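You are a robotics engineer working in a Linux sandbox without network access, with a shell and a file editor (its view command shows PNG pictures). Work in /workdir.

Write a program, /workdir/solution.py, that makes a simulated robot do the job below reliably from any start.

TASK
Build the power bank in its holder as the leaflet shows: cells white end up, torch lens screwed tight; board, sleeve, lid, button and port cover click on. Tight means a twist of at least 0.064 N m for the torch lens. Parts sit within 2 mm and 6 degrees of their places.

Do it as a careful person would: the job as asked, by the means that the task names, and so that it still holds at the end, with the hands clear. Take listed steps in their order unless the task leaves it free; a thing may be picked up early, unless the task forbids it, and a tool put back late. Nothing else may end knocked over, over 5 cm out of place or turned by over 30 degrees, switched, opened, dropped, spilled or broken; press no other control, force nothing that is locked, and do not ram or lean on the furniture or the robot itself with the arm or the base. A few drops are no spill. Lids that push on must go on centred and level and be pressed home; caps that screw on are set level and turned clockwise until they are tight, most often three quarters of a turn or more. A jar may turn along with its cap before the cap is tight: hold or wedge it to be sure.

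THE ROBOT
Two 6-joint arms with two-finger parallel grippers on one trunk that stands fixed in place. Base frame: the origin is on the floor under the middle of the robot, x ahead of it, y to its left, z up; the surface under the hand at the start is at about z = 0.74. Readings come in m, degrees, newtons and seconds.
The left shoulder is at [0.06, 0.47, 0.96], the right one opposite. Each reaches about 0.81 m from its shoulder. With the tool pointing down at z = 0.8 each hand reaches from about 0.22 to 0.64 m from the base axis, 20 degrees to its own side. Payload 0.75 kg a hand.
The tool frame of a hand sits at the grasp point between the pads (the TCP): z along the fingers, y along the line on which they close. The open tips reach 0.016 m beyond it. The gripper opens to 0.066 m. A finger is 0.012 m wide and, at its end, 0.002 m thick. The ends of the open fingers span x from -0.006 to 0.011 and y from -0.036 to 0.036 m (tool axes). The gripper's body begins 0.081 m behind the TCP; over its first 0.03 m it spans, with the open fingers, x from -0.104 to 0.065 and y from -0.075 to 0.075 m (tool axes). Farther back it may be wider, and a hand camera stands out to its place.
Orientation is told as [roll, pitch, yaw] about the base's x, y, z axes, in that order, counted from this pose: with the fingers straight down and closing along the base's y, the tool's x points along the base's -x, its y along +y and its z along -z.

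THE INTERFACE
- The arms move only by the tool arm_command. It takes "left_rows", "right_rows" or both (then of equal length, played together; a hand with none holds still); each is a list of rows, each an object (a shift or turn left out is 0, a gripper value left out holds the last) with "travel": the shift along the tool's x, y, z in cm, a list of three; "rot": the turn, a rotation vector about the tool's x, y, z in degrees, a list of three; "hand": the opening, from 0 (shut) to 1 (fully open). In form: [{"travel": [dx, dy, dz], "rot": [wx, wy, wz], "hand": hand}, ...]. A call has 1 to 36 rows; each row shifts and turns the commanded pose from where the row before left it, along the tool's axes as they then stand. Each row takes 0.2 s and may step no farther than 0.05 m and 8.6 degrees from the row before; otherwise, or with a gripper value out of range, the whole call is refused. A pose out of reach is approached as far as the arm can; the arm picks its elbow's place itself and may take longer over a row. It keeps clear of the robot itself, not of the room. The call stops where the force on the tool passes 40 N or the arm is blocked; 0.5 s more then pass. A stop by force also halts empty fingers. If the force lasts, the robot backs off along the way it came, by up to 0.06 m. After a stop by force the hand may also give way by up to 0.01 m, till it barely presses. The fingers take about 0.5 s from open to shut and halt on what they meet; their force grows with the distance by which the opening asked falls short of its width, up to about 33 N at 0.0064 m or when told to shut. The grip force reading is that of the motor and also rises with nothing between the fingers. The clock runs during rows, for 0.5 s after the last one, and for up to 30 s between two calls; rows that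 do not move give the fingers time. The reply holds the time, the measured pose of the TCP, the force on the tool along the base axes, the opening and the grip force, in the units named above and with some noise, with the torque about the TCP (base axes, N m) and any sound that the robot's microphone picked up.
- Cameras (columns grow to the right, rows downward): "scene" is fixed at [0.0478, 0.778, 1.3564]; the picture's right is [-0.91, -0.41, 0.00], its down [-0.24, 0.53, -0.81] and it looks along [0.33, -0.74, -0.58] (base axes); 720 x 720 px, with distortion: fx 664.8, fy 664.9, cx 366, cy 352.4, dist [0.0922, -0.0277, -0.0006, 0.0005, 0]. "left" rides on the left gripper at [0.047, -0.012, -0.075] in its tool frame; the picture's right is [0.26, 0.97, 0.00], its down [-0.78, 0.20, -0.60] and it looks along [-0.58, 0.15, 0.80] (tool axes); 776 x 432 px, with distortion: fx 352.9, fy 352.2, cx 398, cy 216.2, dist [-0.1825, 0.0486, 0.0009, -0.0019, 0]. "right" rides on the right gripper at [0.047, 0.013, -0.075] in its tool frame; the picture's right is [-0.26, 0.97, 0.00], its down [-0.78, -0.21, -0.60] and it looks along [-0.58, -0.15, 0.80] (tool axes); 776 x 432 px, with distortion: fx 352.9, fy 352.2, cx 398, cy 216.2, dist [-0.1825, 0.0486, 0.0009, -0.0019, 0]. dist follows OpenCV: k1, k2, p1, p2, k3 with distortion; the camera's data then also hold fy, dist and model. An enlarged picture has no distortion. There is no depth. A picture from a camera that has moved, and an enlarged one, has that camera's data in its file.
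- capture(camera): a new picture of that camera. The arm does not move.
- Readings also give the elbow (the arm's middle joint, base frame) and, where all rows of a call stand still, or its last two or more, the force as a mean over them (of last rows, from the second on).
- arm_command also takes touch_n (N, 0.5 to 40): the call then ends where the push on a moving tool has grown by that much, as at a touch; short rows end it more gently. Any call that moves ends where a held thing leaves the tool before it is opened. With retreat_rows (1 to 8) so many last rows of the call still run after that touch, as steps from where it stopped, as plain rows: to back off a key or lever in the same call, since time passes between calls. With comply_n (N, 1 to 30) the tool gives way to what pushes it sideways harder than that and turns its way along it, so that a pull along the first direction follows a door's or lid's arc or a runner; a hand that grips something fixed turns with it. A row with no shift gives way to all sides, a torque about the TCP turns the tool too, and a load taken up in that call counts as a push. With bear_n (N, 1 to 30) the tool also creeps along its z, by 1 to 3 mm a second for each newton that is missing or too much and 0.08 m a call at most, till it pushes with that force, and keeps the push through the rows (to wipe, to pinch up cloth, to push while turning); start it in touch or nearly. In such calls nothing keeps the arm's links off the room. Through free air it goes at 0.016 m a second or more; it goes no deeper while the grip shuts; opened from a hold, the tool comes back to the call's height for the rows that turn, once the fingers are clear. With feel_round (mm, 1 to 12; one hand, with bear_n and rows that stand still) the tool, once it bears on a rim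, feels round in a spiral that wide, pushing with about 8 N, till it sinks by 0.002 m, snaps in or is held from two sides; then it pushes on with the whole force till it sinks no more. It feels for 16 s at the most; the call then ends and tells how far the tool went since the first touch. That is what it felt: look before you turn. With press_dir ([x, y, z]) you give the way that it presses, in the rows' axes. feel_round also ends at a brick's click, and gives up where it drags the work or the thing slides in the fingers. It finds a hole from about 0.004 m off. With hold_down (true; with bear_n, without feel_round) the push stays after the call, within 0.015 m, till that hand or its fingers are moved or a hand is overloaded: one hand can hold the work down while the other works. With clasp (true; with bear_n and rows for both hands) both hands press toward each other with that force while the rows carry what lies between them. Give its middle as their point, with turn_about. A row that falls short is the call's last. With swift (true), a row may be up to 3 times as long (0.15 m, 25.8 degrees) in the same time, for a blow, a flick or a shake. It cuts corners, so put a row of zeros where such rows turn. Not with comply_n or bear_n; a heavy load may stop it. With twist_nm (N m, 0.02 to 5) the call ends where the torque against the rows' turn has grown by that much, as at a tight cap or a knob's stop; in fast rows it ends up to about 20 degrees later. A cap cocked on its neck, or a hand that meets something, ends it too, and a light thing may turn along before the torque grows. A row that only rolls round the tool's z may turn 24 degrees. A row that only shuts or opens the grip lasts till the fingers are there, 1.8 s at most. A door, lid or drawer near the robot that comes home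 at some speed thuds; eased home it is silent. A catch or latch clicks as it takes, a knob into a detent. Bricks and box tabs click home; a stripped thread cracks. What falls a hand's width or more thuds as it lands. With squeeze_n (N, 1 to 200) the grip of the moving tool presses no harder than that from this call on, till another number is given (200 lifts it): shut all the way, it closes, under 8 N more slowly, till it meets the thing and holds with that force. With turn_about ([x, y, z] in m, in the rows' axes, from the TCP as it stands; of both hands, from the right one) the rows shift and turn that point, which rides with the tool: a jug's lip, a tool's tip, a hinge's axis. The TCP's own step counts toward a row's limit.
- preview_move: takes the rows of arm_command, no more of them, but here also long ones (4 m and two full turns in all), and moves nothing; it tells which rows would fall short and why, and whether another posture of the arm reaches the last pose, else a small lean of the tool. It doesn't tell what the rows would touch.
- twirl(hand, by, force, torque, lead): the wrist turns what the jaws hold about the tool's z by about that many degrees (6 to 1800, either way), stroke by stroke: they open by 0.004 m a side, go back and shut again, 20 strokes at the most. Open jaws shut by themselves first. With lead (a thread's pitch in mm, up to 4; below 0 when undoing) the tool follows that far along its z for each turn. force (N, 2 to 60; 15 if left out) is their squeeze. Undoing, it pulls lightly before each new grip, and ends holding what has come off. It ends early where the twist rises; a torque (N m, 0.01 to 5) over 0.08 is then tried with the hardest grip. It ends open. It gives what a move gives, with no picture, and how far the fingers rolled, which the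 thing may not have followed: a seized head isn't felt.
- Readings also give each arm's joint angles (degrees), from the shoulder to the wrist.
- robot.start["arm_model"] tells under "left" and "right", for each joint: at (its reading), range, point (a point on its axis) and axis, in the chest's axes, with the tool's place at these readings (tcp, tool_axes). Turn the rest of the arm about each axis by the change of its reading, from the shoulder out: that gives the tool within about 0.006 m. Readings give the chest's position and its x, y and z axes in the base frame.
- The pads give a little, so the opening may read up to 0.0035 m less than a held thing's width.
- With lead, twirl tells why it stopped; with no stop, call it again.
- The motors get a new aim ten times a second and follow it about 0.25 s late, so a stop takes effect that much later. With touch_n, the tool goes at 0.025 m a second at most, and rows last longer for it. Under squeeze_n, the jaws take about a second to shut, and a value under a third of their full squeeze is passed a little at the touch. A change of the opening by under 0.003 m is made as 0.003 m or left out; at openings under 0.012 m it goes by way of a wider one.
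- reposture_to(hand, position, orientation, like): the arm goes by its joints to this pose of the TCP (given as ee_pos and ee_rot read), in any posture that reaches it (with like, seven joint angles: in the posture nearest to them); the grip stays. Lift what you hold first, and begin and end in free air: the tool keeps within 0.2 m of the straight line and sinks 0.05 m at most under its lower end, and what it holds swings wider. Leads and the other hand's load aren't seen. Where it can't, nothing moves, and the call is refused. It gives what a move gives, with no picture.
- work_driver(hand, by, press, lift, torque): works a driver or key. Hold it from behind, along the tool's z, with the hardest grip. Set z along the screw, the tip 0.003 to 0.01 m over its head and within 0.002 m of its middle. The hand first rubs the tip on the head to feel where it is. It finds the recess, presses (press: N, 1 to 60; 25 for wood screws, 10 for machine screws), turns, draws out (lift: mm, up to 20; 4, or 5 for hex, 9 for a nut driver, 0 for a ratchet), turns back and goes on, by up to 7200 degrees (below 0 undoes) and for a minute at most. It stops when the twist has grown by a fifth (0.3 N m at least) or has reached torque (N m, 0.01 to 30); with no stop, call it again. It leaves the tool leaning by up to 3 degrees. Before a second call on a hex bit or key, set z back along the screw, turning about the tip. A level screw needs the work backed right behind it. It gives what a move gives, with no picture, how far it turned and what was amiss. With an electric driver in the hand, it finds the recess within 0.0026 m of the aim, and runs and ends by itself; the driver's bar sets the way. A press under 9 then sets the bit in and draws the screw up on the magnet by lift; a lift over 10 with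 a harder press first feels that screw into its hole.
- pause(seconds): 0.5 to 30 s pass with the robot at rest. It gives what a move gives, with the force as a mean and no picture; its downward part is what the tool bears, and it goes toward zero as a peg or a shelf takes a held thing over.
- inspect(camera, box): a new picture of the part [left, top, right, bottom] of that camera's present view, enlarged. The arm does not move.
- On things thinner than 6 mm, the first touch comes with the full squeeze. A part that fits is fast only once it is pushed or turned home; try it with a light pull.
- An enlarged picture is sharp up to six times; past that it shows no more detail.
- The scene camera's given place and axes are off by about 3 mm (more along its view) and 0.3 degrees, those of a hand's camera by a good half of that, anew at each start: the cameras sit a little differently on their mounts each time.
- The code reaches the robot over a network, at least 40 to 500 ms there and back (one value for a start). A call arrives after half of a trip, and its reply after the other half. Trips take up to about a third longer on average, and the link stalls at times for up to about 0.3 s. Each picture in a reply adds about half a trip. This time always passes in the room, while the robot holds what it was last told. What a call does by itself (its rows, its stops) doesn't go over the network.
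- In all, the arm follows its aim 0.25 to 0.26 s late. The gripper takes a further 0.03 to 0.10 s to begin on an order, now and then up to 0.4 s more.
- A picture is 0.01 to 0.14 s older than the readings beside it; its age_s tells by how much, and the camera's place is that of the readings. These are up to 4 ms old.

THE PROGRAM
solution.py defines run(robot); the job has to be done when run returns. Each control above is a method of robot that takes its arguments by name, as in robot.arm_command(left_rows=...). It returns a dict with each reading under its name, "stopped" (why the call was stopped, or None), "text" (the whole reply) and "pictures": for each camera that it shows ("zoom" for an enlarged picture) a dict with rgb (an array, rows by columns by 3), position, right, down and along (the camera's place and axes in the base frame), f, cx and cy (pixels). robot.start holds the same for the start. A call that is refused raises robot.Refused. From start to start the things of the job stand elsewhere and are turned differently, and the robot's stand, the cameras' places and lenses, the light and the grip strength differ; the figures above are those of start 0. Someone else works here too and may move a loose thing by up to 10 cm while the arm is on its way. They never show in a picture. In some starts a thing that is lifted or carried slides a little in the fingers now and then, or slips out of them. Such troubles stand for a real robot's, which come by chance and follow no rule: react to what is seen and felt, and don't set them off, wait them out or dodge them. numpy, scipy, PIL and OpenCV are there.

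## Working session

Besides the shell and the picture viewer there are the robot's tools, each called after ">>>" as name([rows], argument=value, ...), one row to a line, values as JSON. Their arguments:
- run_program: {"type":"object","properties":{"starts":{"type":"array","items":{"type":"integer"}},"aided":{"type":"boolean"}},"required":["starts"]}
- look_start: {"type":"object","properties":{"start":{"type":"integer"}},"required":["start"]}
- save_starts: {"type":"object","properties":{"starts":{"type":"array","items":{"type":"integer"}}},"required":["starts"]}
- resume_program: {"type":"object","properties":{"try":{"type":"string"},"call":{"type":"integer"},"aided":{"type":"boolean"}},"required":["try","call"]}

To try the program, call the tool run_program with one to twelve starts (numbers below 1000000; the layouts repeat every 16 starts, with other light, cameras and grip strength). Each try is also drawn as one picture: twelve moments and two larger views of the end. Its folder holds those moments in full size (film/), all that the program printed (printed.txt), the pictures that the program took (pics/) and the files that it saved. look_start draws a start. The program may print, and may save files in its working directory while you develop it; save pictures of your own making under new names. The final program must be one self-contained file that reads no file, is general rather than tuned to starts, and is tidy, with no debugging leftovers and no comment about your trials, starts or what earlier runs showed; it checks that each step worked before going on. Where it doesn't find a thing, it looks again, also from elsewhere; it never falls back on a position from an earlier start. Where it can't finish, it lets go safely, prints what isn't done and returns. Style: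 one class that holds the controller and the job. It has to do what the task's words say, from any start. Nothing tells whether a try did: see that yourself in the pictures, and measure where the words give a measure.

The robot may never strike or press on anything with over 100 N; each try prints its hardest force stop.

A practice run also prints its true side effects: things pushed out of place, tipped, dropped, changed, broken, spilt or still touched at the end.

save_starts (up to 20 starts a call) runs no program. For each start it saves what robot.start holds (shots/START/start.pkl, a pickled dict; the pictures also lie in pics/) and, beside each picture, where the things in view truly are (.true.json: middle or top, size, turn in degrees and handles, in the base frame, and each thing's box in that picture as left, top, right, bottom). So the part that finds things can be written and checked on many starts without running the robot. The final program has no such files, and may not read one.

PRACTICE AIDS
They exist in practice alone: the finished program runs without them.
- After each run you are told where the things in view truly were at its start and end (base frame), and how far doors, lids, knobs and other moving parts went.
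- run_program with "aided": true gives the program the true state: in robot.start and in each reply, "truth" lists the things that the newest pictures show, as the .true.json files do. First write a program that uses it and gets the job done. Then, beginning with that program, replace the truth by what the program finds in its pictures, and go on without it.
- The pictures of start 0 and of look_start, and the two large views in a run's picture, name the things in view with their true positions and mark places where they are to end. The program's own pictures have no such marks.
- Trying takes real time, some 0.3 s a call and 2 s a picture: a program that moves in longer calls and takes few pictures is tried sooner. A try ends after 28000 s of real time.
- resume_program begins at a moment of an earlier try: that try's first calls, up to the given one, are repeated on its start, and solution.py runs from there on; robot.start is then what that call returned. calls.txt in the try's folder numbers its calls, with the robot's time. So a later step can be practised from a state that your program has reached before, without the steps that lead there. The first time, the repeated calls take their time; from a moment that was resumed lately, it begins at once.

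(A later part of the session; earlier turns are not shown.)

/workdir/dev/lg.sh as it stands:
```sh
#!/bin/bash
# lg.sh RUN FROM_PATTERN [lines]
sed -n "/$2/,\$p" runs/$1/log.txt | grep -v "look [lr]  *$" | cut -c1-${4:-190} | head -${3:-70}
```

>>> run_program(starts=[136,137,138,139,140,141,142,143,144,145,146,147])

```text
start 136: the program ran to its end; ended at 1404 s after 808 calls; force stops 0; side effects: none; picture: runs/038_start136/film.png
truly, at the start (base frame, m): blue contact plate middle [0.34, -0.206, 0.752], turned -90.0 degrees; deep cell frame middle [0.386, -0.053, 0.752], turned -120.0 degrees; round cell middle [0.572, 0.223, 0.772], turned -5.0 degrees; round cell middle [0.471, 0.164, 0.776], turned -89.0 degrees; round cell middle [0.472, 0.128, 0.776], turned -89.0 degrees; round cell middle [0.472, 0.092, 0.776], turned -89.0 degrees; round cell middle [0.547, 0.092, 0.772], turned 13.0 degrees; round cell middle [0.304, 0.239, 0.772], turned 127.0 degrees; round cell middle [0.404, 0.164, 0.772], turned -21.0 degrees; round cell middle [0.434, 0.127, 0.776], turned -89.0 degrees; round cell middle [0.434, 0.091, 0.776], turned -89.0 degrees; round cell middle [0.435, 0.055, 0.776], turned -89.0 degrees; shallow cell frame middle [0.329, -0.371, 0.746], turned 61.0 degrees; red contact plate middle [0.428, -0.207, 0.756], turned -90.0 degrees; charger board middle [0.516, -0.207, 0.754], turned -90.0 degrees; power bank sleeve middle [0.619, -0.44, 0.781], turned 61.0 degrees
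truly, at the end (base frame, m): power bank sleeve middle [0.478, -0.05, 0.793], turned 90.0 degrees; power bank lid middle [0.478, -0.05, 0.839], turned -90.0 degrees; power button middle [0.478, -0.038, 0.844], turned -67.0 degrees; port cover middle [0.478, -0.085, 0.844], turned 90.0 degrees; torch lens middle [0.478, -0.012, 0.85], turned 108.0 degrees; display rest middle [0.438, 0.41, 0.745], turned -90.0 degrees; cracked display middle [0.493, 0.448, 0.753], turned -90.0 degrees; mended phone middle [0.378, -0.585, 0.748], turned -86.0 degrees; plate rest middle [0.428, -0.207, 0.745], turned -90.0 degrees; travel charger middle [0.508, -0.585, 0.751], turned -98.0 degrees; return box left front ear middle [0.379, -0.675, 0.741], turned to -0.0 degrees (shut 90.0, open 0.0); return box left side middle [0.466, -0.675, 0.741], turned to 0.0 degrees (shut 90.0, open 0.0); cell rack middle [0.448, 0.125, 0.749], turned -89.0 degrees; button phone leaflet middle [0.687, 0.57, 0.873], turned -90.0 degrees; return box left back ear middle [0.551, -0.675, 0.741], turned to 0.0 degrees (shut 90.0, open 0.0)
truly, parts that move: return box left front ear turns from 90 (shut) to 0 (open) degrees: -0 at the start, -0 to -0 on the way, -0 at the end; return box left side turns from 90 (shut) to 0 (open) degrees: 0 at the start, 0 to 0 on the way, 0 at the end; return box left back ear turns from 90 (shut) to 0 (open) degrees: 0 at the start, 0 to 0 on the way, 0 at the end
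The power bank is built.

start 137: the program ran to its end; ended at 1707 s after 956 calls; force stops 0; side effects: none; picture: runs/038_start137/film.png
truly, at the start (base frame, m): blue contact plate middle [0.35, -0.075, 0.752], turned -90.0 degrees; deep cell frame middle [0.299, 0.122, 0.752], turned -91.0 degrees; round cell middle [0.502, 0.377, 0.776], turned -91.0 degrees; round cell middle [0.501, 0.341, 0.776], turned -91.0 degrees; round cell middle [0.5, 0.305, 0.776], turned -91.0 degrees; round cell middle [0.55, 0.268, 0.772], turned 168.0 degrees; round cell middle [0.557, 0.089, 0.772], turned 131.0 degrees; round cell middle [0.327, 0.446, 0.772], turned -178.0 degrees; round cell middle [0.384, 0.224, 0.772], turned -102.0 degrees; round cell middle [0.462, 0.306, 0.776], turned -91.0 degrees; round cell middle [0.462, 0.27, 0.776], turned -91.0 degrees; round cell middle [0.375, 0.103, 0.772], turned -36.0 degrees; shallow cell frame middle [0.42, -0.243, 0.746], turned 161.0 degrees; red contact plate middle [0.438, -0.075, 0.756], turned -90.0 degrees; charger board middle [0.556, -0.192, 0.747], turned 20.0 degrees; power bank sleeve middle [0.64, -0.272, 0.781], turned -178.0 degrees
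truly, at the end (base frame, m): power bank sleeve middle [0.478, 0.1, 0.793], turned -90.0 degrees; power bank lid middle [0.478, 0.1, 0.839], turned -90.0 degrees; power button middle [0.478, 0.112, 0.844], turned -114.0 degrees; port cover middle [0.478, 0.065, 0.844], turned 90.0 degrees; torch lens middle [0.478, 0.138, 0.85], turned -165.0 degrees; mended phone middle [0.378, -0.435, 0.748], turned -86.0 degrees; return box left front ear middle [0.379, -0.525, 0.741], turned to -0.0 degrees (shut 90.0, open 0.0); cell rack middle [0.473, 0.307, 0.749], turned -91.0 degrees; travel charger middle [0.508, -0.435, 0.751], turned -98.0 degrees; return box left side middle [0.466, -0.525, 0.741], turned to 0.0 degrees (shut 90.0, open 0.0); display rest middle [0.438, 0.56, 0.745], turned -90.0 degrees; return box inner wall middle [0.328, -0.66, 0.741], turned to -0.0 degrees (shut 90.0, open 0.0); return box wall top middle [0.354, -0.66, 0.741], turned to -0.0 degrees (shut 90.0, open 0.0); return box front wall middle [0.381, -0.66, 0.741], turned to -0.0 degrees (shut 90.0, open 0.0); return box left back ear middle [0.551, -0.525, 0.741], turned to 0.0 degrees (shut 90.0, open 0.0); return box middle [0.466, -0.66, 0.741], turned -90.0 degrees
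truly, parts that move: return box left front ear turns from 90 (shut) to 0 (open) degrees: -0 at the start, -0 to -0 on the way, -0 at the end; return box left side turns from 90 (shut) to 0 (open) degrees: 0 at the start, 0 to 0 on the way, 0 at the end; return box inner wall turns from 90 (shut) to 0 (open) degrees: -0 at the start, -0 to -0 on the way, -0 at the end; return box wall top turns from 90 (shut) to 0 (open) degrees: -0 at the start, -0 to -0 on the way, -0 at the end; return box front wall turns from 90 (shut) to 0 (open) degrees: -0 at the start, -0 to -0 on the way, -0 at the end; return box left back ear turns from 90 (shut) to 0 (open) degrees: 0 at the start, 0 to 0 on the way, 0 at the end
Trying again: the cell left the fingers.
Trying again: the cell left the fingers.
Trying again: the cell isn't where it should be.
Trying again: the lens left the fingers.
The power bank is built.

start 138: the program ran to its end; ended at 1938 s after 900 calls; force stops 0; side effects: none; picture: runs/038_start138/film.png
truly, at the start (base frame, m): blue contact plate middle [0.455, -0.047, 0.752], turned -89.0 degrees; deep cell frame middle [0.473, 0.113, 0.752], turned -102.0 degrees; round cell middle [0.647, 0.409, 0.776], turned -107.0 degrees; round cell middle [0.636, 0.374, 0.776], turned -107.0 degrees; round cell middle [0.626, 0.34, 0.776], turned -107.0 degrees; round cell middle [0.615, 0.305, 0.776], turned -107.0 degrees; round cell middle [0.632, 0.205, 0.772], turned -122.0 degrees; round cell middle [0.505, 0.386, 0.772], turned 137.0 degrees; round cell middle [0.482, 0.241, 0.772], turned 146.0 degrees; round cell middle [0.589, 0.351, 0.776], turned -107.0 degrees; round cell middle [0.579, 0.317, 0.776], turned -107.0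 degrees; round cell middle [0.463, 0.198, 0.772], turned -92.0 degrees; shallow cell frame middle [0.457, -0.241, 0.746], turned 160.0 degrees; red contact plate middle [0.543, -0.046, 0.756], turned -89.0 degrees; charger board middle [0.631, -0.045, 0.754], turned -89.0 degrees; power bank sleeve middle [0.666, -0.252, 0.781], turned 15.0 degrees
truly, at the end (base frame, m): power bank sleeve middle [0.578, 0.1, 0.793], turned -90.0 degrees; power bank lid middle [0.578, 0.1, 0.839], turned -90.0 degrees; power button middle [0.577, 0.112, 0.846], turned 61.0 degrees; port cover middle [0.578, 0.065, 0.844], turned -90.0 degrees; torch lens middle [0.578, 0.138, 0.85], turned -55.0 degrees; mended phone middle [0.478, -0.435, 0.748], turned -86.0 degrees; return box left front ear middle [0.479, -0.525, 0.741], turned to -0.0 degrees (shut 90.0, open 0.0); display rest middle [0.538, 0.56, 0.745], turned -90.0 degrees; return box left side middle [0.566, -0.525, 0.741], turned to 0.0 degrees (shut 90.0, open 0.0); return box inner wall middle [0.428, -0.66, 0.741], turned to -0.0 degrees (shut 90.0, open 0.0); cell rack middle [0.596, 0.349, 0.749], turned -108.0 degrees; travel charger middle [0.608, -0.435, 0.751], turned -98.0 degrees; return box wall top middle [0.454, -0.66, 0.741], turned to -0.0 degrees (shut 90.0, open 0.0); return box front wall middle [0.481, -0.66, 0.741], turned to -0.0 degrees (shut 90.0, open 0.0); cracked display middle [0.593, 0.598, 0.753], turned -90.0 degrees; return box left back ear middle [0.651, -0.525, 0.741], turned to 0.0 degrees (shut 90.0, open 0.0)
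truly, parts that move: return box left front ear turns from 90 (shut) to 0 (open) degrees: -0 at the start, -0 to -0 on the way, -0 at the end; return box left side turns from 90 (shut) to 0 (open) degrees: 0 at the start, 0 to 0 on the way, 0 at the end; return box inner wall turns from 90 (shut) to 0 (open) degrees: -0 at the start, -0 to -0 on the way, -0 at the end; return box wall top turns from 90 (shut) to 0 (open) degrees: -0 at the start, -0 to -0 on the way, -0 at the end; return box front wall turns from 90 (shut) to 0 (open) degrees: -0 at the start, -0 to -0 on the way, -0 at the end; return box left back ear turns from 90 (shut) to 0 (open) degrees: 0 at the start, 0 to 0 on the way, 0 at the end
Trying again: the deep isn't where it should be.
The power bank is built.

start 139: the program ran to its end; ended at 1186 s after 639 calls; force stops 0; side effects: pb sleeve on the floor; picture: runs/038_start139/film.png
truly, at the start (base frame, m): blue contact plate middle [0.45, -0.025, 0.752], turned -90.0 degrees; deep cell frame middle [0.489, 0.168, 0.752], turned 115.0 degrees; round cell middle [0.645, 0.394, 0.776], turned -104.0 degrees; round cell middle [0.637, 0.359, 0.776], turned -104.0 degrees; round cell middle [0.628, 0.324, 0.776], turned -104.0 degrees; round cell middle [0.619, 0.289, 0.776], turned -104.0 degrees; round cell middle [0.61, 0.254, 0.776], turned -104.0 degrees; round cell middle [0.499, 0.491, 0.772], turned -122.0 degrees; round cell middle [0.458, 0.315, 0.772], turned -57.0 degrees; round cell middle [0.591, 0.334, 0.776], turned -104.0 degrees; round cell middle [0.582, 0.299, 0.776], turned -104.0 degrees; round cell middle [0.573, 0.264, 0.776], turned -104.0 degrees; shallow cell frame middle [0.452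, -0.274, 0.746], turned -62.0 degrees; red contact plate middle [0.538, -0.025, 0.756], turned -90.0 degrees; charger board middle [0.44, -0.149, 0.747], turned -60.0 degrees; power bank sleeve middle [0.719, -0.163, 0.781], turned -177.0 degrees
truly, at the end (base frame, m): deep cell frame middle [0.577, 0.151, 0.762], turned 90.0 degrees; round cell middle [0.588, 0.193, 0.783], turned -172.0 degrees; round cell middle [0.567, 0.193, 0.783], turned -164.0 degrees; round cell middle [0.567, 0.13, 0.783], turned -85.0 degrees; round cell middle [0.567, 0.109, 0.783], turned -120.0 degrees; shallow cell frame middle [0.577, 0.151, 0.813], turned 90.0 degrees; red contact plate middle [0.578, 0.151, 0.821], turned -90.0 degrees; charger board middle [0.578, 0.151, 0.829], turned -90.0 degrees; power bank lid middle [0.586, -0.219, 0.751], turned -96.0 degrees; torch lens middle [0.484, 0.393, 0.746], turned -75.0 degrees; mended phone middle [0.478, -0.385, 0.748], turned -86.0 degrees; return box left front ear middle [0.479, -0.475, 0.741], turned to -0.0 degrees (shut 90.0, open 0.0); return box inner wall middle [0.428, -0.61, 0.741], turned to -0.0 degrees (shut 90.0, open 0.0); return box wall top middle [0.454, -0.61, 0.741], turned to -0.0 degrees (shut 90.0, open 0.0); return box left side middle [0.566, -0.475, 0.741], turned to 0.0 degrees (shut 90.0, open 0.0); return box front wall middle [0.481, -0.61, 0.741], turned to -0.0 degrees (shut 90.0, open 0.0)
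truly, parts that move: return box left front ear turns from 90 (shut) to 0 (open) degrees: -0 at the start, -0 to -0 on the way, -0 at the end; return box inner wall turns from 90 (shut) to 0 (open) degrees: -0 at the start, -0 to -0 on the way, -0 at the end; return box wall top turns from 90 (shut) to 0 (open) degrees: -0 at the start, -0 to -0 on the way, -0 at the end; return box left side turns from 90 (shut) to 0 (open) degrees: 0 at the start, 0 to 0 on the way, 0 at the end; return box front wall turns from 90 (shut) to 0 (open) degrees: -0 at the start, -0 to -0 on the way, -0 at the end
Trying again: the sleeve left the fingers.
Giving up: the sleeve is nowhere to be seen. Not fitted: sleeve, lid, lens, cover, button.

start 140: the program ran to its end; ended at 1219 s after 718 calls; force stops 0; side effects: none; picture: runs/038_start140/film.png
truly, at the start (base frame, m): blue contact plate middle [0.35, -0.075, 0.752], turned -90.0 degrees; deep cell frame middle [0.363, 0.085, 0.752], turned 92.0 degrees; round cell middle [0.507, 0.377, 0.776], turned -90.0 degrees; round cell middle [0.507, 0.341, 0.776], turned -90.0 degrees; round cell middle [0.507, 0.305, 0.776], turned -90.0 degrees; round cell middle [0.558, 0.243, 0.772], turned 38.0 degrees; round cell middle [0.554, 0.074, 0.772], turned 131.0 degrees; round cell middle [0.377, 0.257, 0.772], turned -137.0 degrees; round cell middle [0.469, 0.341, 0.776], turned -90.0 degrees; round cell middle [0.469, 0.305, 0.776], turned -90.0 degrees; round cell middle [0.469, 0.269, 0.776], turned -90.0 degrees; round cell middle [0.369, 0.193, 0.772], turned 174.0 degrees; shallow cell frame middle [0.35, -0.225, 0.746], turned 85.0 degrees; red contact plate middle [0.438, -0.075, 0.756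], turned -90.0 degrees; charger board middle [0.526, -0.075, 0.754], turned -90.0 degrees; power bank sleeve middle [0.636, -0.215, 0.781], turned 119.0 degrees
truly, at the end (base frame, m): power bank sleeve middle [0.478, 0.1, 0.793], turned 90.0 degrees; power bank lid middle [0.478, 0.1, 0.839], turned -90.0 degrees; power button middle [0.478, 0.112, 0.844], turned -149.0 degrees; port cover middle [0.478, 0.065, 0.844], turned -90.0 degrees; torch lens middle [0.478, 0.138, 0.85], turned -126.0 degrees; mended phone middle [0.378, -0.435, 0.748], turned -86.0 degrees; return box left front ear middle [0.379, -0.525, 0.741], turned to -0.0 degrees (shut 90.0, open 0.0); cell rack middle [0.475, 0.309, 0.749], turned -91.0 degrees; travel charger middle [0.508, -0.435, 0.751], turned -98.0 degrees; return box left side middle [0.466, -0.525, 0.741], turned to 0.0 degrees (shut 90.0, open 0.0); display rest middle [0.438, 0.56, 0.745], turned -90.0 degrees; cracked display middle [0.493, 0.598, 0.753], turned -90.0 degrees; return box inner wall middle [0.328, -0.66, 0.741], turned to -0.0 degrees (shut 90.0, open 0.0); return box wall top middle [0.354, -0.66, 0.741], turned to -0.0 degrees (shut 90.0, open 0.0); return box front wall middle [0.381, -0.66, 0.741], turned to -0.0 degrees (shut 90.0, open 0.0); return box left back ear middle [0.551, -0.525, 0.741], turned to 0.0 degrees (shut 90.0, open 0.0)
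truly, parts that move: return box left front ear turns from 90 (shut) to 0 (open) degrees: -0 at the start, -0 to -0 on the way, -0 at the end; return box left side turns from 90 (shut) to 0 (open) degrees: 0 at the start, 0 to 0 on the way, 0 at the end; return box inner wall turns from 90 (shut) to 0 (open) degrees: -0 at the start, -0 to -0 on the way, -0 at the end; return box wall top turns from 90 (shut) to 0 (open) degrees: -0 at the start, -0 to -0 on the way, -0 at the end; return box front wall turns from 90 (shut) to 0 (open) degrees: -0 at the start, -0 to -0 on the way, -0 at the end; return box left back ear turns from 90 (shut) to 0 (open) degrees: 0 at the start, 0 to 0 on the way, 0 at the end
The power bank is built.

start 141: the program ran to its end; ended at 1300 s after 751 calls; force stops 0; side effects: none; picture: runs/038_start141/film.png
truly, at the start (base frame, m): blue contact plate middle [0.278, -0.002, 0.752], turned -92.0 degrees; deep cell frame middle [0.297, 0.143, 0.752], turned 23.0 degrees; round cell middle [0.48, 0.477, 0.772], turned 162.0 degrees; round cell middle [0.457, 0.391, 0.776], turned -90.0 degrees; round cell middle [0.457, 0.355, 0.776], turned -90.0 degrees; round cell middle [0.457, 0.319, 0.776], turned -90.0 degrees; round cell middle [0.345, 0.284, 0.772], turned 148.0 degrees; round cell middle [0.263, 0.381, 0.772], turned 139.0 degrees; round cell middle [0.271, 0.321, 0.772], turned -167.0 degrees; round cell middle [0.296, 0.257, 0.772], turned 140.0 degrees; round cell middle [0.419, 0.319, 0.776], turned -90.0 degrees; round cell middle [0.419, 0.283, 0.776], turned -90.0 degrees; shallow cell frame middle [0.31, -0.151, 0.746], turned 158.0 degrees; red contact plate middle [0.366, -0.005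, 0.756], turned -92.0 degrees; charger board middle [0.431, 0.007, 0.752], turned -98.0 degrees; power bank sleeve middle [0.478, -0.246, 0.781], turned -138.0 degrees
truly, at the end (base frame, m): power bank sleeve middle [0.428, 0.15, 0.793], turned -90.0 degrees; power bank lid middle [0.428, 0.15, 0.839], turned -90.0 degrees; power button middle [0.428, 0.162, 0.844], turned 57.0 degrees; port cover middle [0.428, 0.115, 0.844], turned 90.0 degrees; torch lens middle [0.428, 0.188, 0.85], turned -80.0 degrees; mended phone middle [0.328, -0.385, 0.748], turned -86.0 degrees; return box left front ear middle [0.329, -0.475, 0.741], turned to -0.0 degrees (shut 90.0, open 0.0); cell rack middle [0.43, 0.358, 0.749], turned -92.0 degrees; travel charger middle [0.458, -0.385, 0.751], turned -98.0 degrees; return box left side middle [0.416, -0.475, 0.741], turned to 0.0 degrees (shut 90.0, open 0.0); return box left back ear middle [0.501, -0.475, 0.741], turned to 0.0 degrees (shut 90.0, open 0.0); display rest middle [0.388, 0.61, 0.745], turned -90.0 degrees; return box front wall middle [0.331, -0.61, 0.741], turned to -0.0 degrees (shut 90.0, open 0.0); return box middle [0.416, -0.61, 0.741], turned -90.0 degrees; cracked display middle [0.443, 0.648, 0.753], turned -90.0 degrees; return box back wall middle [0.502, -0.61, 0.741], turned to -0.0 degrees (shut 90.0, open 0.0)
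truly, parts that move: return box left front ear turns from 90 (shut) to 0 (open) degrees: -0 at the start, -0 to -0 on the way, -0 at the end; return box left side turns from 90 (shut) to 0 (open) degrees: 0 at the start, 0 to 0 on the way, 0 at the end; return box left back ear turns from 90 (shut) to 0 (open) degrees: 0 at the start, 0 to 0 on the way, 0 at the end; return box front wall turns from 90 (shut) to 0 (open) degrees: -0 at the start, -0 to -0 on the way, -0 at the end; return box back wall turns from 90 (shut) to 0 (open) degrees: -0 at the start, -0 to -0 on the way, -0 at the end
The power bank is built.

start 142: the program ran to its end; ended at 1247 s after 714 calls; force stops 0; side effects: none; picture: runs/038_start142/film.png
truly, at the start (base frame, m): blue contact plate middle [0.28, -0.102, 0.752], turned -91.0 degrees; deep cell frame middle [0.285, 0.243, 0.752], turned -163.0 degrees; round cell middle [0.457, 0.327, 0.776], turned -90.0 degrees; round cell middle [0.457, 0.291, 0.776], turned -90.0 degrees; round cell middle [0.457, 0.255, 0.776], turned -90.0 degrees; round cell middle [0.512, 0.205, 0.772], turned 58.0 degrees; round cell middle [0.498, 0.003, 0.772], turned -147.0 degrees; round cell middle [0.328, 0.357, 0.772], turned 7.0 degrees; round cell middle [0.373, 0.242, 0.772], turned -110.0 degrees; round cell middle [0.419, 0.255, 0.776], turned -90.0 degrees; round cell middle [0.419, 0.219, 0.776], turned -90.0 degrees; round cell middle [0.291, 0.104, 0.772], turned 172.0 degrees; shallow cell frame middle [0.301, -0.257, 0.746], turned 158.0 degrees; red contact plate middle [0.368, -0.104, 0.756], turned -91.0 degrees; charger board middle [0.456, -0.106, 0.754], turned -91.0 degrees; power bank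 sleeve middle [0.571, -0.291, 0.781], turned -78.0 degrees
truly, at the end (base frame, m): power bank sleeve middle [0.428, 0.05, 0.793], turned -90.0 degrees; power bank lid middle [0.428, 0.05, 0.839], turned -90.0 degrees; power button middle [0.428, 0.062, 0.844], turned 163.0 degrees; port cover middle [0.428, 0.015, 0.844], turned -90.0 degrees; torch lens middle [0.428, 0.088, 0.85], turned -163.0 degrees; mended phone middle [0.328, -0.485, 0.748], turned -86.0 degrees; display rest middle [0.388, 0.51, 0.745], turned -90.0 degrees; travel charger middle [0.458, -0.485, 0.751], turned -98.0 degrees; return box left front ear middle [0.329, -0.575, 0.741], turned to -0.0 degrees (shut 90.0, open 0.0); cracked display middle [0.443, 0.548, 0.753], turned -90.0 degrees; cell rack middle [0.43, 0.257, 0.749], turned -91.0 degrees; return box left side middle [0.416, -0.575, 0.741], turned to 0.0 degrees (shut 90.0, open 0.0); return box left back ear middle [0.501, -0.575, 0.741], turned to 0.0 degrees (shut 90.0, open 0.0); keypad middle [0.393, 0.67, 0.771], turned -90.0 degrees; front cover middle [0.418, 0.67, 0.768], turned -90.0 degrees; new display middle [0.439, 0.67, 0.768], turned -90.0 degrees
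truly, parts that move: return box left front ear turns from 90 (shut) to 0 (open) degrees: -0 at the start, -0 to -0 on the way, -0 at the end; return box left side turns from 90 (shut) to 0 (open) degrees: 0 at the start, 0 to 0 on the way, 0 at the end; return box left back ear turns from 90 (shut) to 0 (open) degrees: 0 at the start, 0 to 0 on the way, 0 at the end
Trying again: the cover isn't where it should be.
The power bank is built.

start 143: the program ran to its end; ended at 1589 s after 864 calls; force stops 0; side effects: none; picture: runs/038_start143/film.png
truly, at the start (base frame, m): blue contact plate middle [0.399, -0.13, 0.752], turned -91.0 degrees; deep cell frame middle [0.422, 0.188, 0.752], turned 167.0 degrees; round cell middle [0.461, 0.324, 0.772], turned 37.0 degrees; round cell middle [0.557, 0.291, 0.776], turned -90.0 degrees; round cell middle [0.557, 0.255, 0.776], turned -90.0 degrees; round cell middle [0.557, 0.219, 0.776], turned -90.0 degrees; round cell middle [0.602, 0.141, 0.772], turned 113.0 degrees; round cell middle [0.622, 0.375, 0.772], turned 106.0 degrees; round cell middle [0.519, 0.291, 0.776], turned -90.0 degrees; round cell middle [0.519, 0.255, 0.776], turned -90.0 degrees; round cell middle [0.519, 0.219, 0.776], turned -90.0 degrees; round cell middle [0.41, 0.045, 0.772], turned 83.0 degrees; shallow cell frame middle [0.362, -0.275, 0.746], turned -90.0 degrees; red contact plate middle [0.487, -0.131, 0.756], turned -91.0 degrees; charger board middle [0.683, -0.339, 0.747], turned 77.0 degrees; power bank sleeve middle [0.568, -0.309, 0.781], turned -81.0 degrees
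truly, at the end (base frame, m): power bank sleeve middle [0.528, 0.05, 0.793], turned -90.0 degrees; power bank lid middle [0.528, 0.05, 0.839], turned -90.0 degrees; power button middle [0.528, 0.062, 0.844], turned 146.0 degrees; port cover middle [0.528, 0.015, 0.844], turned -90.0 degrees; torch lens middle [0.528, 0.088, 0.85], turned 95.0 degrees; mended phone middle [0.428, -0.485, 0.748], turned -86.0 degrees; display rest middle [0.488, 0.51, 0.745], turned -90.0 degrees; return box left front ear middle [0.429, -0.575, 0.741], turned to -0.0 degrees (shut 90.0, open 0.0); travel charger middle [0.558, -0.485, 0.751], turned -98.0 degrees; cell rack middle [0.53, 0.258, 0.749], turned -90.0 degrees; cracked display middle [0.543, 0.548, 0.753], turned -90.0 degrees; return box left side middle [0.516, -0.575, 0.741], turned to 0.0 degrees (shut 90.0, open 0.0); keypad middle [0.493, 0.67, 0.771], turned -90.0 degrees; return box inner wall middle [0.378, -0.71, 0.741], turned to -0.0 degrees (shut 90.0, open 0.0); front cover middle [0.518, 0.67, 0.768], turned -90.0 degrees; return box wall top middle [0.404, -0.71, 0.741], turned to -0.0 degrees (shut 90.0, open 0.0)
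truly, parts that move: return box left front ear turns from 90 (shut) to 0 (open) degrees: -0 at the start, -0 to -0 on the way, -0 at the end; return box left side turns from 90 (shut) to 0 (open) degrees: 0 at the start, 0 to 0 on the way, 0 at the end; return box inner wall turns from 90 (shut) to 0 (open) degrees: -0 at the start, -0 to -0 on the way, -0 at the end; return box wall top turns from 90 (shut) to 0 (open) degrees: -0 at the start, -0 to -0 on the way, -0 at the end
Trying again: the shallow left the fingers.
Trying again: the sleeve doesn't go on.
The power bank is built.

start 144: the program ran to its end; ended at 1605 s after 948 calls; force stops 0; side effects: none; picture: runs/038_start144/film.png
truly, at the start (base frame, m): blue contact plate middle [0.34, -0.058, 0.752], turned -89.0 degrees; deep cell frame middle [0.35, 0.19, 0.752], turned -177.0 degrees; round cell middle [0.535, 0.416, 0.776], turned -88.0 degrees; round cell middle [0.536, 0.38, 0.776], turned -88.0 degrees; round cell middle [0.537, 0.344, 0.776], turned -88.0 degrees; round cell middle [0.538, 0.308, 0.776], turned -88.0 degrees; round cell middle [0.55, 0.151, 0.772], turned 78.0 degrees; round cell middle [0.347, 0.423, 0.772], turned -90.0 degrees; round cell middle [0.356, 0.298, 0.772], turned 173.0 degrees; round cell middle [0.499, 0.343, 0.776], turned -88.0 degrees; round cell middle [0.5, 0.307, 0.776], turned -88.0 degrees; round cell middle [0.378, 0.129, 0.772], turned 15.0 degrees; shallow cell frame middle [0.323, -0.335, 0.746], turned -71.0 degrees; red contact plate middle [0.428, -0.056, 0.756], turned -89.0 degrees; charger board middle [0.516, -0.054, 0.754], turned -89.0 degrees; power bank sleeve middle [0.536, -0.285, 0.781], turned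 13.0 degrees
truly, at the end (base frame, m): power bank sleeve middle [0.478, 0.1, 0.793], turned 90.0 degrees; power bank lid middle [0.478, 0.1, 0.839], turned -90.0 degrees; power button middle [0.478, 0.112, 0.844], turned -133.0 degrees; port cover middle [0.478, 0.065, 0.844], turned 90.0 degrees; torch lens middle [0.478, 0.138, 0.85], turned -102.0 degrees; mended phone middle [0.378, -0.435, 0.748], turned -86.0 degrees; return box left front ear middle [0.379, -0.525, 0.741], turned to -0.0 degrees (shut 90.0, open 0.0); travel charger middle [0.508, -0.435, 0.751], turned -98.0 degrees; return box left side middle [0.466, -0.525, 0.741], turned to 0.0 degrees (shut 90.0, open 0.0); display rest middle [0.438, 0.56, 0.745], turned -90.0 degrees; cell rack middle [0.512, 0.344, 0.749], turned -89.0 degrees; cracked display middle [0.493, 0.598, 0.753], turned -90.0 degrees; return box inner wall middle [0.328, -0.66, 0.741], turned to -0.0 degrees (shut 90.0, open 0.0); return box wall top middle [0.354, -0.66, 0.741], turned to -0.0 degrees (shut 90.0, open 0.0); return box front wall middle [0.381, -0.66, 0.741], turned to -0.0 degrees (shut 90.0, open 0.0); return box middle [0.466, -0.66, 0.741], turned -90.0 degrees
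truly, parts that move: return box left front ear turns from 90 (shut) to 0 (open) degrees: -0 at the start, -0 to -0 on the way, -0 at the end; return box left side turns from 90 (shut) to 0 (open) degrees: 0 at the start, 0 to 0 on the way, 0 at the end; return box inner wall turns from 90 (shut) to 0 (open) degrees: -0 at the start, -0 to -0 on the way, -0 at the end; return box wall top turns from 90 (shut) to 0 (open) degrees: -0 at the start, -0 to -0 on the way, -0 at the end; return box front wall turns from 90 (shut) to 0 (open) degrees: -0 at the start, -0 to -0 on the way, -0 at the end
Trying again: the cell left the fingers.
Trying again: the board doesn't go on.
The power bank is built.

start 145: the program ran to its end; ended at 1805 s after 916 calls; force stops 0; side effects: none; picture: runs/038_start145/film.png
truly, at the start (base frame, m): blue contact plate middle [0.401, -0.06, 0.752], turned -94.0 degrees; deep cell frame middle [0.407, 0.142, 0.752], turned -98.0 degrees; round cell middle [0.557, 0.377, 0.776], turned -90.0 degrees; round cell middle [0.557, 0.341, 0.776], turned -90.0 degrees; round cell middle [0.557, 0.305, 0.776], turned -90.0 degrees; round cell middle [0.557, 0.269, 0.776], turned -90.0 degrees; round cell middle [0.588, 0.192, 0.772], turned 165.0 degrees; round cell middle [0.419, 0.412, 0.772], turned 161.0 degrees; round cell middle [0.458, 0.241, 0.772], turned -157.0 degrees; round cell middle [0.519, 0.305, 0.776], turned -90.0 degrees; round cell middle [0.519, 0.269, 0.776], turned -90.0 degrees; round cell middle [0.519, 0.233, 0.776], turned -90.0 degrees; shallow cell frame middle [0.442, -0.353, 0.746], turned 15.0 degrees; red contact plate middle [0.489, -0.066, 0.756], turned -94.0 degrees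; charger board middle [0.709, -0.255, 0.747], turned 106.0 degrees; power bank sleeve middle [0.576, -0.25, 0.781], turned -75.0 degrees
truly, at the end (base frame, m): power bank sleeve middle [0.528, 0.1, 0.793], turned 90.0 degrees; power bank lid middle [0.528, 0.1, 0.839], turned -90.0 degrees; power button middle [0.528, 0.112, 0.844], turned 94.0 degrees; port cover middle [0.528, 0.065, 0.844], turned 90.0 degrees; torch lens middle [0.528, 0.138, 0.85], turned -105.0 degrees; mended phone middle [0.428, -0.435, 0.748], turned -86.0 degrees; return box left front ear middle [0.429, -0.525, 0.741], turned to -0.0 degrees (shut 90.0, open 0.0); cell rack middle [0.53, 0.307, 0.749], turned -90.0 degrees; display rest middle [0.488, 0.56, 0.745], turned -90.0 degrees; return box left side middle [0.516, -0.525, 0.741], turned to 0.0 degrees (shut 90.0, open 0.0); travel charger middle [0.558, -0.435, 0.751], turned -98.0 degrees; return box inner wall middle [0.378, -0.66, 0.741], turned to -0.0 degrees (shut 90.0, open 0.0); return box wall top middle [0.404, -0.66, 0.741], turned to -0.0 degrees (shut 90.0, open 0.0); return box front wall middle [0.431, -0.66, 0.741], turned to -0.0 degrees (shut 90.0, open 0.0); cracked display middle [0.543, 0.598, 0.753], turned -90.0 degrees; return box left back ear middle [0.601, -0.525, 0.741], turned to 0.0 degrees (shut 90.0, open 0.0)
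truly, parts that move: return box left front ear turns from 90 (shut) to 0 (open) degrees: -0 at the start, -0 to -0 on the way, -0 at the end; return box left side turns from 90 (shut) to 0 (open) degrees: 0 at the start, 0 to 0 on the way, 0 at the end; return box inner wall turns from 90 (shut) to 0 (open) degrees: -0 at the start, -0 to -0 on the way, -0 at the end; return box wall top turns from 90 (shut) to 0 (open) degrees: -0 at the start, -0 to -0 on the way, -0 at the end; return box front wall turns from 90 (shut) to 0 (open) degrees: -0 at the start, -0 to -0 on the way, -0 at the end; return box left back ear turns from 90 (shut) to 0 (open) degrees: 0 at the start, 0 to 0 on the way, 0 at the end
Trying again: the shallow isn't where it should be.
The power bank is built.

start 146: the program ran to its end; ended at 1331 s after 806 calls; force stops 0; side effects: none; picture: runs/038_start146/film.png
truly, at the start (base frame, m): blue contact plate middle [0.3, -0.075, 0.752], turned -90.0 degrees; deep cell frame middle [0.345, 0.075, 0.752], turned -75.0 degrees; round cell middle [0.441, 0.39, 0.776], turned -87.0 degrees; round cell middle [0.443, 0.354, 0.776], turned -87.0 degrees; round cell middle [0.445, 0.318, 0.776], turned -87.0 degrees; round cell middle [0.447, 0.282, 0.776], turned -87.0 degrees; round cell middle [0.499, 0.211, 0.772], turned 57.0 degrees; round cell middle [0.278, 0.304, 0.772], turned 49.0 degrees; round cell middle [0.405, 0.352, 0.776], turned -87.0 degrees; round cell middle [0.407, 0.316, 0.776], turned -87.0 degrees; round cell middle [0.409, 0.28, 0.776], turned -87.0 degrees; round cell middle [0.359, 0.185, 0.772], turned -136.0 degrees; shallow cell frame middle [0.337, -0.236, 0.746], turned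 96.0 degrees; red contact plate middle [0.388, -0.075, 0.756], turned -90.0 degrees; charger board middle [0.486, -0.133, 0.752], turned -62.0 degrees; power bank sleeve middle [0.552, -0.269, 0.781], turned -87.0 degrees
truly, at the end (base frame, m): power bank sleeve middle [0.428, 0.1, 0.793], turned -90.0 degrees; power bank lid middle [0.428, 0.1, 0.839], turned -90.0 degrees; power button middle [0.428, 0.112, 0.844], turned 97.0 degrees; port cover middle [0.428, 0.065, 0.844], turned 91.0 degrees; torch lens middle [0.428, 0.138, 0.85], turned -123.0 degrees; mended phone middle [0.328, -0.435, 0.748], turned -86.0 degrees; return box left front ear middle [0.329, -0.525, 0.741], turned to -0.0 degrees (shut 90.0, open 0.0); cell rack middle [0.414, 0.32, 0.749], turned -87.0 degrees; travel charger middle [0.458, -0.435, 0.751], turned -98.0 degrees; return box left side middle [0.416, -0.525, 0.741], turned to 0.0 degrees (shut 90.0, open 0.0); display rest middle [0.388, 0.56, 0.745], turned -90.0 degrees; return box left back ear middle [0.501, -0.525, 0.741], turned to 0.0 degrees (shut 90.0, open 0.0); return box front wall middle [0.331, -0.66, 0.741], turned to -0.0 degrees (shut 90.0, open 0.0); return box wall top middle [0.304, -0.66, 0.741], turned to -0.0 degrees (shut 90.0, open 0.0); return box inner wall middle [0.278, -0.66, 0.741], turned to -0.0 degrees (shut 90.0, open 0.0); return box middle [0.416, -0.66, 0.741], turned -90.0 degrees
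truly, parts that move: return box left front ear turns from 90 (shut) to 0 (open) degrees: -0 at the start, -0 to -0 on the way, -0 at the end; return box left side turns from 90 (shut) to 0 (open) degrees: 0 at the start, 0 to 0 on the way, 0 at the end; return box left back ear turns from 90 (shut) to 0 (open) degrees: 0 at the start, 0 to 0 on the way, 0 at the end; return box front wall turns from 90 (shut) to 0 (open) degrees: -0 at the start, -0 to -0 on the way, -0 at the end; return box wall top turns from 90 (shut) to 0 (open) degrees: -0 at the start, -0 to -0 on the way, -0 at the end; return box inner wall turns from 90 (shut) to 0 (open) degrees: -0 at the start, -0 to -0 on the way, -0 at the end
The power bank is built.

start 147: the program ran to its end; ended at 1260 s after 738 calls; force stops 0; side effects: none; picture: runs/038_start147/film.png
truly, at the start (base frame, m): blue contact plate middle [0.335, -0.127, 0.752], turned -83.0 degrees; deep cell frame middle [0.363, 0.258, 0.752], turned -174.0 degrees; round cell middle [0.485, 0.394, 0.772], turned 17.0 degrees; round cell middle [0.507, 0.291, 0.776], turned -90.0 degrees; round cell middle [0.507, 0.255, 0.776], turned -90.0 degrees; round cell middle [0.507, 0.219, 0.776], turned -90.0 degrees; round cell middle [0.543, 0.14, 0.772], turned 117.0 degrees; round cell middle [0.469, 0.327, 0.776], turned -90.0 degrees; round cell middle [0.469, 0.291, 0.776], turned -90.0 degrees; round cell middle [0.469, 0.255, 0.776], turned -90.0 degrees; round cell middle [0.469, 0.219, 0.776], turned -90.0 degrees; round cell middle [0.396, 0.066, 0.772], turned 110.0 degrees; shallow cell frame middle [0.348, -0.319, 0.746], turned 114.0 degrees; red contact plate middle [0.422,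 -0.116, 0.756], turned -83.0 degrees; charger board middle [0.486, -0.129, 0.752], turned 109.0 degrees; power bank sleeve middle [0.628, -0.261, 0.781], turned -90.0 degrees
truly, at the end (base frame, m): power bank sleeve middle [0.478, 0.05, 0.793], turned -90.0 degrees; power bank lid middle [0.478, 0.05, 0.839], turned -90.0 degrees; power button middle [0.478, 0.062, 0.844], turned -44.0 degrees; port cover middle [0.478, 0.015, 0.844], turned -91.0 degrees; torch lens middle [0.478, 0.088, 0.85], turned -96.0 degrees; mended phone middle [0.378, -0.485, 0.748], turned -86.0 degrees; display rest middle [0.438, 0.51, 0.745], turned -90.0 degrees; return box left front ear middle [0.379, -0.575, 0.741], turned to -0.0 degrees (shut 90.0, open 0.0); cell rack middle [0.475, 0.26, 0.749], turned -89.0 degrees; travel charger middle [0.508, -0.485, 0.751], turned -98.0 degrees; cracked display middle [0.493, 0.548, 0.753], turned -90.0 degrees; return box left side middle [0.466, -0.575, 0.741], turned to 0.0 degrees (shut 90.0, open 0.0); keypad middle [0.443, 0.67, 0.771], turned -90.0 degrees; front cover middle [0.468, 0.67, 0.768], turned -90.0 degrees; return box left back ear middle [0.551, -0.575, 0.741], turned to 0.0 degrees (shut 90.0, open 0.0); new display middle [0.489, 0.67, 0.768], turned -90.0 degrees
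truly, parts that move: return box left front ear turns from 90 (shut) to 0 (open) degrees: -0 at the start, -0 to -0 on the way, -0 at the end; return box left side turns from 90 (shut) to 0 (open) degrees: 0 at the start, 0 to 0 on the way, 0 at the end; return box left back ear turns from 90 (shut) to 0 (open) degrees: 0 at the start, 0 to 0 on the way, 0 at the end
The power bank is built.
```

```bash
cd /workdir; dev/lg.sh 038_start138 "PLAN button" 70 170; echo; dev/lg.sh 038_start139 "PLAN sleeve" 40 170
```

```text
852 1838s PLAN button [461.3 342.8 740.3 0.3 -0.0 2.2] left direct cost 3.0 lean 24 at [0.0 -0.0 7.2] cpu 0.2
855 1847s look l lid:144/0.98/0 
855 1847s PLAN button [461.3 342.8 740.3 0.3 -0.0 2.2] left direct cost 3.0 lean 24 at [0.0 -0.0 7.2] cpu 0.3
858 1857s look l button:34/1.00/2 
860 1860s look l button:41/1.00/1 
862 1862s look l button:41/0.88/1 
863 1865s steer 1 [-1.0 0.2 -0.5 0.1 0.4 -0.0]
864 1867s attach button width 11.4 30.8
866 1868s look l button:21/0.95/3 hand[1.0 -0.4 -0.2 -0.0 -0.0 0.0]
869 1878s look l lid:70/0.96/0 button:21/0.86/0 hand[1.0 -0.4 -0.2 -0.0 -0.0 0.0]
871 1881s look l lid:63/0.95/1 button:21/0.86/1 hand[1.0 -0.4 -0.2 -0.0 -0.0 0.0]
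    f 872 [0.4 -1.1 1.1 -0.1 -0.0 -150.9] F [-1.9 1.1 4.5]
    f 873 [0.3 -0.6 1.1 -0.1 -0.1 -151.1] F [1.3 -1.9 2.4]
   push 26
    p 874 [-0.3 0.1 -0.3] F [3.1 -2.5 10.0]
    p 875 [-0.1 0.2 -0.4] F [4.6 -3.6 16.0]
    p 876 [-0.3 0.1 -0.6] F [0.7 -0.6 18.6]
   ! 877 ['heard: snap']
    p 877 [-0.1 0.4 -1.0] F [4.1 -2.6 23.8]
   ! 878 ['heard: pop']
    p 878 [-0.4 -0.3 -0.1] F [1.6 -0.7 1.2]
879 1894s look l lid:58/0.98/1 button:18/1.00/0 hand[1.0 -0.4 -0.2 -0.0 -0.0 0.0]
   ! 880 ['heard: snap']
    f 880 [-0.1 -0.5 1.1 0.1 0.2 -152.1] F [-3.0 0.5 0.1]
882 1897s look l lid:92/0.96/0 button:34/0.94/2 
885 1906s look l lid:101/0.98/0 button:27/1.00/2 
889 1914s steer 3 [2.3 -1.3 2.4 -0.2 -0.5 -0.2] [0.4 0.1 0.1 0.1 -0.0 0.1]
   push 26
    p 891 [-0.0 0.1 -0.2] F [2.0 -1.6 7.6]
    p 892 [-0.1 0.3 -0.4] F [1.9 -1.4 12.2]
    p 893 [-0.3 0.5 -0.7] F [4.3 -2.8 20.3]
    p 894 [-0.1 0.7 -0.8] F [4.0 -1.8 25.1]
    p 895 [-0.1 0.0 -0.2] F [0.5 -0.4 3.6]
898 1928s look l lid:109/1.00/0 button:29/1.00/1 
898 1928s REL button [0.0 -0.9 2.3 0.9 0.0 -0.1] snapped
898 1928s SEC button True [0.0 -0.9 2.3 0.9 0.0 -0.1]
PRINT The power bank is built.
left err [-0.1 -0.2 -0.3 -1.3 -0.2 -1.7] [3.1 0.3 -0.0 -0.1 0.4 -0.0] [-0.1 0.0 0.1 -0.0 -0.0 -0.0] [-0.1 -1.1 -0.4 -0.0 0.1 -0.0]
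right err [-1.7 0.6 0.0 4.4 0.0 2.4] [-0.7 -7.5 1.0 0.5 -0.5 -0.1] [-0.1 0.2 0.1 0.0 0.0 -0.0] [-1.9 1.5 2.6 -0.1 -0.1 -0.1]
900 1937s END cpu 137

482 821s PLAN sleeve [721.5 -163.6 739.7 0.1 0.2 2.7] right relay [479.8 120.0 740.0 0.0 0.0 60.0] cost 13.9 lean 48 at [15.0 -0.0 72.7] cpu 1.0
488 844s look r holder?:0/0.00/0 sleeve:403/0.92/4 
490 845s look r holder?:0/0.00/0 sleeve:387/0.77/2 
495 855s steer 5 [0.6 -0.5 3.3 -0.1 -0.4 -0.3] [-0.5 0.6 1.2 0.2 0.2 0.1]
496 857s attach sleeve width 51.1 33.0
498 858s look r holder?:0/0.00/0 sleeve:359/0.98/5 hand[1.0 0.6 0.4 -2.4 0.1 -0.4]
502 872s look r holder?:0/0.00/0 sleeve:378/0.94/5 hand[1.2 0.7 0.8 -1.5 2.1 -0.4]
   ! 503 ['stopped in row 7 (right hand): the held thing left the tool; the commanded pose is now the measured one']
PRINT Trying again: the sleeve left the fingers.
505 877s ROUND sleeve [476.1 117.7 741.2 -0.7 0.3 60.3]
512 902s look l holder:35/0.89/0 shallow?:87/0.20/0 
515 908s look l holder:34/0.76/0 
517 912s look l holder:12/1.00/0 
520 919s look l holder:28/0.96/0 shallow?:85/0.34/0 
523 928s look l holder:12/1.00/0 shallow?:82/0.12/1 
523 928s NOT FOUND  cpu 11
526 946s look l holder:23/0.91/0 shallow?:80/0.17/0 
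528 948s look l holder:23/0.96/0 shallow?:53/0.17/0 
530 950s look l holder:24/0.92/0 shallow?:31/0.29/0 
532 952s look l holder:35/0.94/0 
534 953s look l holder:36/0.97/0 shallow?:83/0.20/0 
536 955s look l holder:12/1.00/0 shallow?:83/0.23/1 
538 960s look l holder:12/1.00/0 
540 962s look l holder:36/0.97/0 shallow?:77/0.27/0 
542 964s look l holder:40/0.93/0 
544 966s look l holder:35/0.83/0 shallow?:77/0.32/0 
546 967s look l holder:47/0.91/0 shallow?:77/0.22/0 
   ! 549 ['heard: thud, thud']
550 977s look r holder?:0/0.00/0 
552 979s look r holder?:0/0.00/0 
554 981s look r holder?:0/0.00/0 
556 983s look r holder?:0/0.00/0 
558 984s look r holder:21/0.90/0 
560 986s look r holder?:12/0.75/0 
562 991s look r holder:12/1.00/0 shallow?:84/0.14/0 
564 993s look r holder:31/1.00/0 
566 995s look r holder?:0/0.00/0 
568 996s look r holder:14/1.00/0 
570 998s look r holder?:24/0.54/0 shallow?:46/0.17/0 
570 998s SURVEY deep[579 151] blue[584 150] red[579 151] holder[580 150] shallow[579 150] rack[601 332] lid[ 589 -219] board[580 151] cell[568 130] cell[568 171] cell[589
```

```bash
cd /workdir && grep -h "REL button\|SEC button" runs/03[2-8]_start*/log.txt | grep SEC | awk '{print $6,$7,$8,$9,$10}' | tr '\n' ';'; echo; for d in runs/03[2-8]_start*; do [ -f $d/ck_button.pkl ] && echo -n "$(basename $d | sed 's/_start/:/') $(sed -n '/PLAN button/,$p' $d/log.txt | grep -o "heard: [a-z, ]*" | sed 's/heard: //' | tr '\n' ' ')| "; done; echo; dev/lg.sh 036_start135 "PLAN button" 60 150 | tail -32; ls runs/038_start138/film
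```

```text
[-0.2 0.2 1.9 -0.2 0.4;[-0.6 -0.5 2.0 0.2 -0.0;[-0.5 -0.4 1.7 0.2 0.1;[0.6 -0.2 1.3 0.2 0.1;[0.1 -0.1 0.4 -0.0 0.0;[-0.5 -0.9 0.2 0.5 -0.1;[0.3 0.0 0.6 -0.0 -0.0;[-0.5 -0.3 1.4 0.2 -0.0;[-1.4 0.6 -0.1 -0.1 0.7;[-0.5 -0.4 1.5 0.1 -0.1;[-1.0 -0.6 2.2 0.6 0.1;[-0.4 -0.2 1.9 -0.5 -0.0;[-0.5 -0.0 0.8 0.4 0.4;[0.1 -0.1 0.3 0.0 0.1;[-0.5 -0.4 1.4 0.1 -0.0;[-0.2 0.0 0.2 -0.1 0.1;[0.1 0.2 1.4 0.4 0.0;[0.2 -0.0 0.7 0.1 0.0;[0.0 -0.4 0.8 0.2 -0.1;[-0.0 -1.3 2.2 0.7 -0.7;[-0.4 -0.3 1.1 0.0 -0.1;[-0.1 -0.1 0.8 0.2 0.2;[-0.5 -0.3 1.0 -0.1 -0.0;[0.1 -0.0 0.5 0.0 0.0;[-0.5 -0.2 1.4 -0.1 0.1;[-0.6 -0.3 1.5 0.2 0.0;[-1.5 -0.9 4.2 2.2 0.6;[-0.2 0.3 1.7 0.0 0.3;[-0.6 -0.3 1.6 0.5 0.2;[-0.7 -0.4 1.9 -0.1 0.1;[0.0 0.0 1.6 0.5 -0.0;[-0.1 -0.3 1.4 -0.1 0.2;[0.4 -0.6 0.4 -0.1 -0.1;[0.0 -0.9 2.3 0.9 0.0;[-0.7 -0.4 1.7 0.4 0.2;[-0.5 -0.4 1.8 0.4 0.2;[-0.4 -0.3 1.3 0.3 0.1;[0.2 -0.0 0.4 0.0 -0.0;[0.4 -1.0 2.3 0.4 -0.3;[-0.8 -0.9 2.9 1.2 0.9;[-0.3 -0.3 0.9 0.1 0.0;[-0.9 -0.0 0.9 -0.2 -0.1;
032:100 snap | 032:101 snap | 032:102 snap | 032:104 snap | 032:105 snap | 032:106 snap | 032:107 snap | 032:96 snap | 032:97 snap | 032:98 snap | 035:112 snap | 035:114 snap | 035:115 snap | 035:117 snap | 035:118 snap | 035:119 snap | 035:120 snap | 035:121 snap | 035:122 snap | 035:123 snap pop snap pop snap pop snap | 036:124 snap | 036:125 snap | 036:126 snap | 036:127 snap | 036:128 snap | 036:130 snap | 036:131 snap | 036:132 snap | 036:133 snap | 036:134 snap | 036:135 snap | 038:136 snap | 038:137 snap | 038:138 snap pop snap | 038:140 snap | 038:141 snap | 038:142 snap | 038:143 snap | 038:144 snap | 038:145 snap | 038:146 snap | 038:147 snap | 
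1102 2012s PLAN button [531.1 -16.1 740.6 -0.4 -0.4 -4.7] left direct cost 7.6 lean 40 at [0.0 -0.0 7.2] cpu 0.1
1105 2020s look l lid:146/0.99/2 button:22/1.00/0 cover:70/1.00/21 
1105 2020s PLAN button [531.1 -16.1 740.6 -0.4 -0.4 -4.6] left direct cost 7.6 lean 40 at [0.0 -0.0 7.2] cpu 0.1
1109 2033s look l lid:48/1.00/1 button:42/1.00/0 
1111 2035s look l button:43/0.98/1 
1113 2037s look l button:44/0.86/1 
1114 2039s steer 1 [0.6 0.7 -0.3 -0.0 -0.2 0.1]
1115 2040s attach button width 11.6 33.0
1117 2042s look l button:26/0.92/1 hand[-0.4 0.1 -0.5 -0.1 -0.2 0.0]
1121 2055s look l lid:79/1.00/1 button:27/0.96/1 hand[-0.4 0.1 -0.5 -0.1 -0.2 0.0]
1123 2057s look l lid:72/1.00/2 button:27/0.93/0 hand[-0.4 0.1 -0.5 -0.1 -0.2 0.0]
    f 1124 [-1.0 0.0 2.3 -0.0 -0.1 15.0] F [-4.1 1.0 5.0]
    f 1125 [-0.5 0.5 2.0 -0.0 0.0 14.9] F [-6.2 2.9 5.0]
   push 26
    p 1126 [-0.2 0.3 -0.3] F [1.0 -0.8 11.4]
    p 1127 [-0.3 0.3 -0.4] F [-2.6 2.1 14.2]
    p 1128 [-0.2 0.5 -0.5] F [-2.8 2.7 20.5]
    p 1129 [-0.4 0.7 -0.6] F [0.3 -0.4 28.7]
    p 1130 [-0.1 -0.1 -0.5] F [2.8 -2.7 4.3]
1131 2067s look l lid:64/1.00/1 button:18/1.00/1 hand[-0.2 -0.0 -1.6 -0.1 -0.7 -0.0]
   ! 1132 ['heard: snap']
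    f 1132 [-1.7 0.8 1.7 0.3 1.2 14.6] F [2.5 -1.1 0.3]
1134 2070s look l lid:100/0.97/3 button:29/1.00/1 
1134 2070s REL button [0.0 0.0 1.6 0.5 -0.0 -0.0] snapped
1134 2070s SEC button True [0.0 0.0 1.6 0.5 -0.0 -0.0]
PRINT The power bank is built.
left err [1.0 -0.0 -0.3 -2.7 -1.7 -0.1] [0.8 1.7 0.0 -0.1 0.2 0.0] [-0.2 0.4 -0.1 0.1 0.0 0.0] [0.5 1.8 -1.4 0.1 0.1 -0.1]
right err [-0.3 0.4 -0.0 1.6 -2.4 -3.5] [1.9 -1.2 0.7 0.1 -0.3 -0.0] [-0.2 -0.0 0.0 -0.0 0.0 0.0] [2.2 -0.8 -1.1 -0.0 0.1 0.1]
1137 2082s END cpu 138
00_0s.png
01_55s.png
02_128s.png
03_206s.png
04_338s.png
05_466s.png
06_709s.png
07_929s.png
08_1151s.png
09_1417s.png
10_1659s.png
11_1938s.png
```

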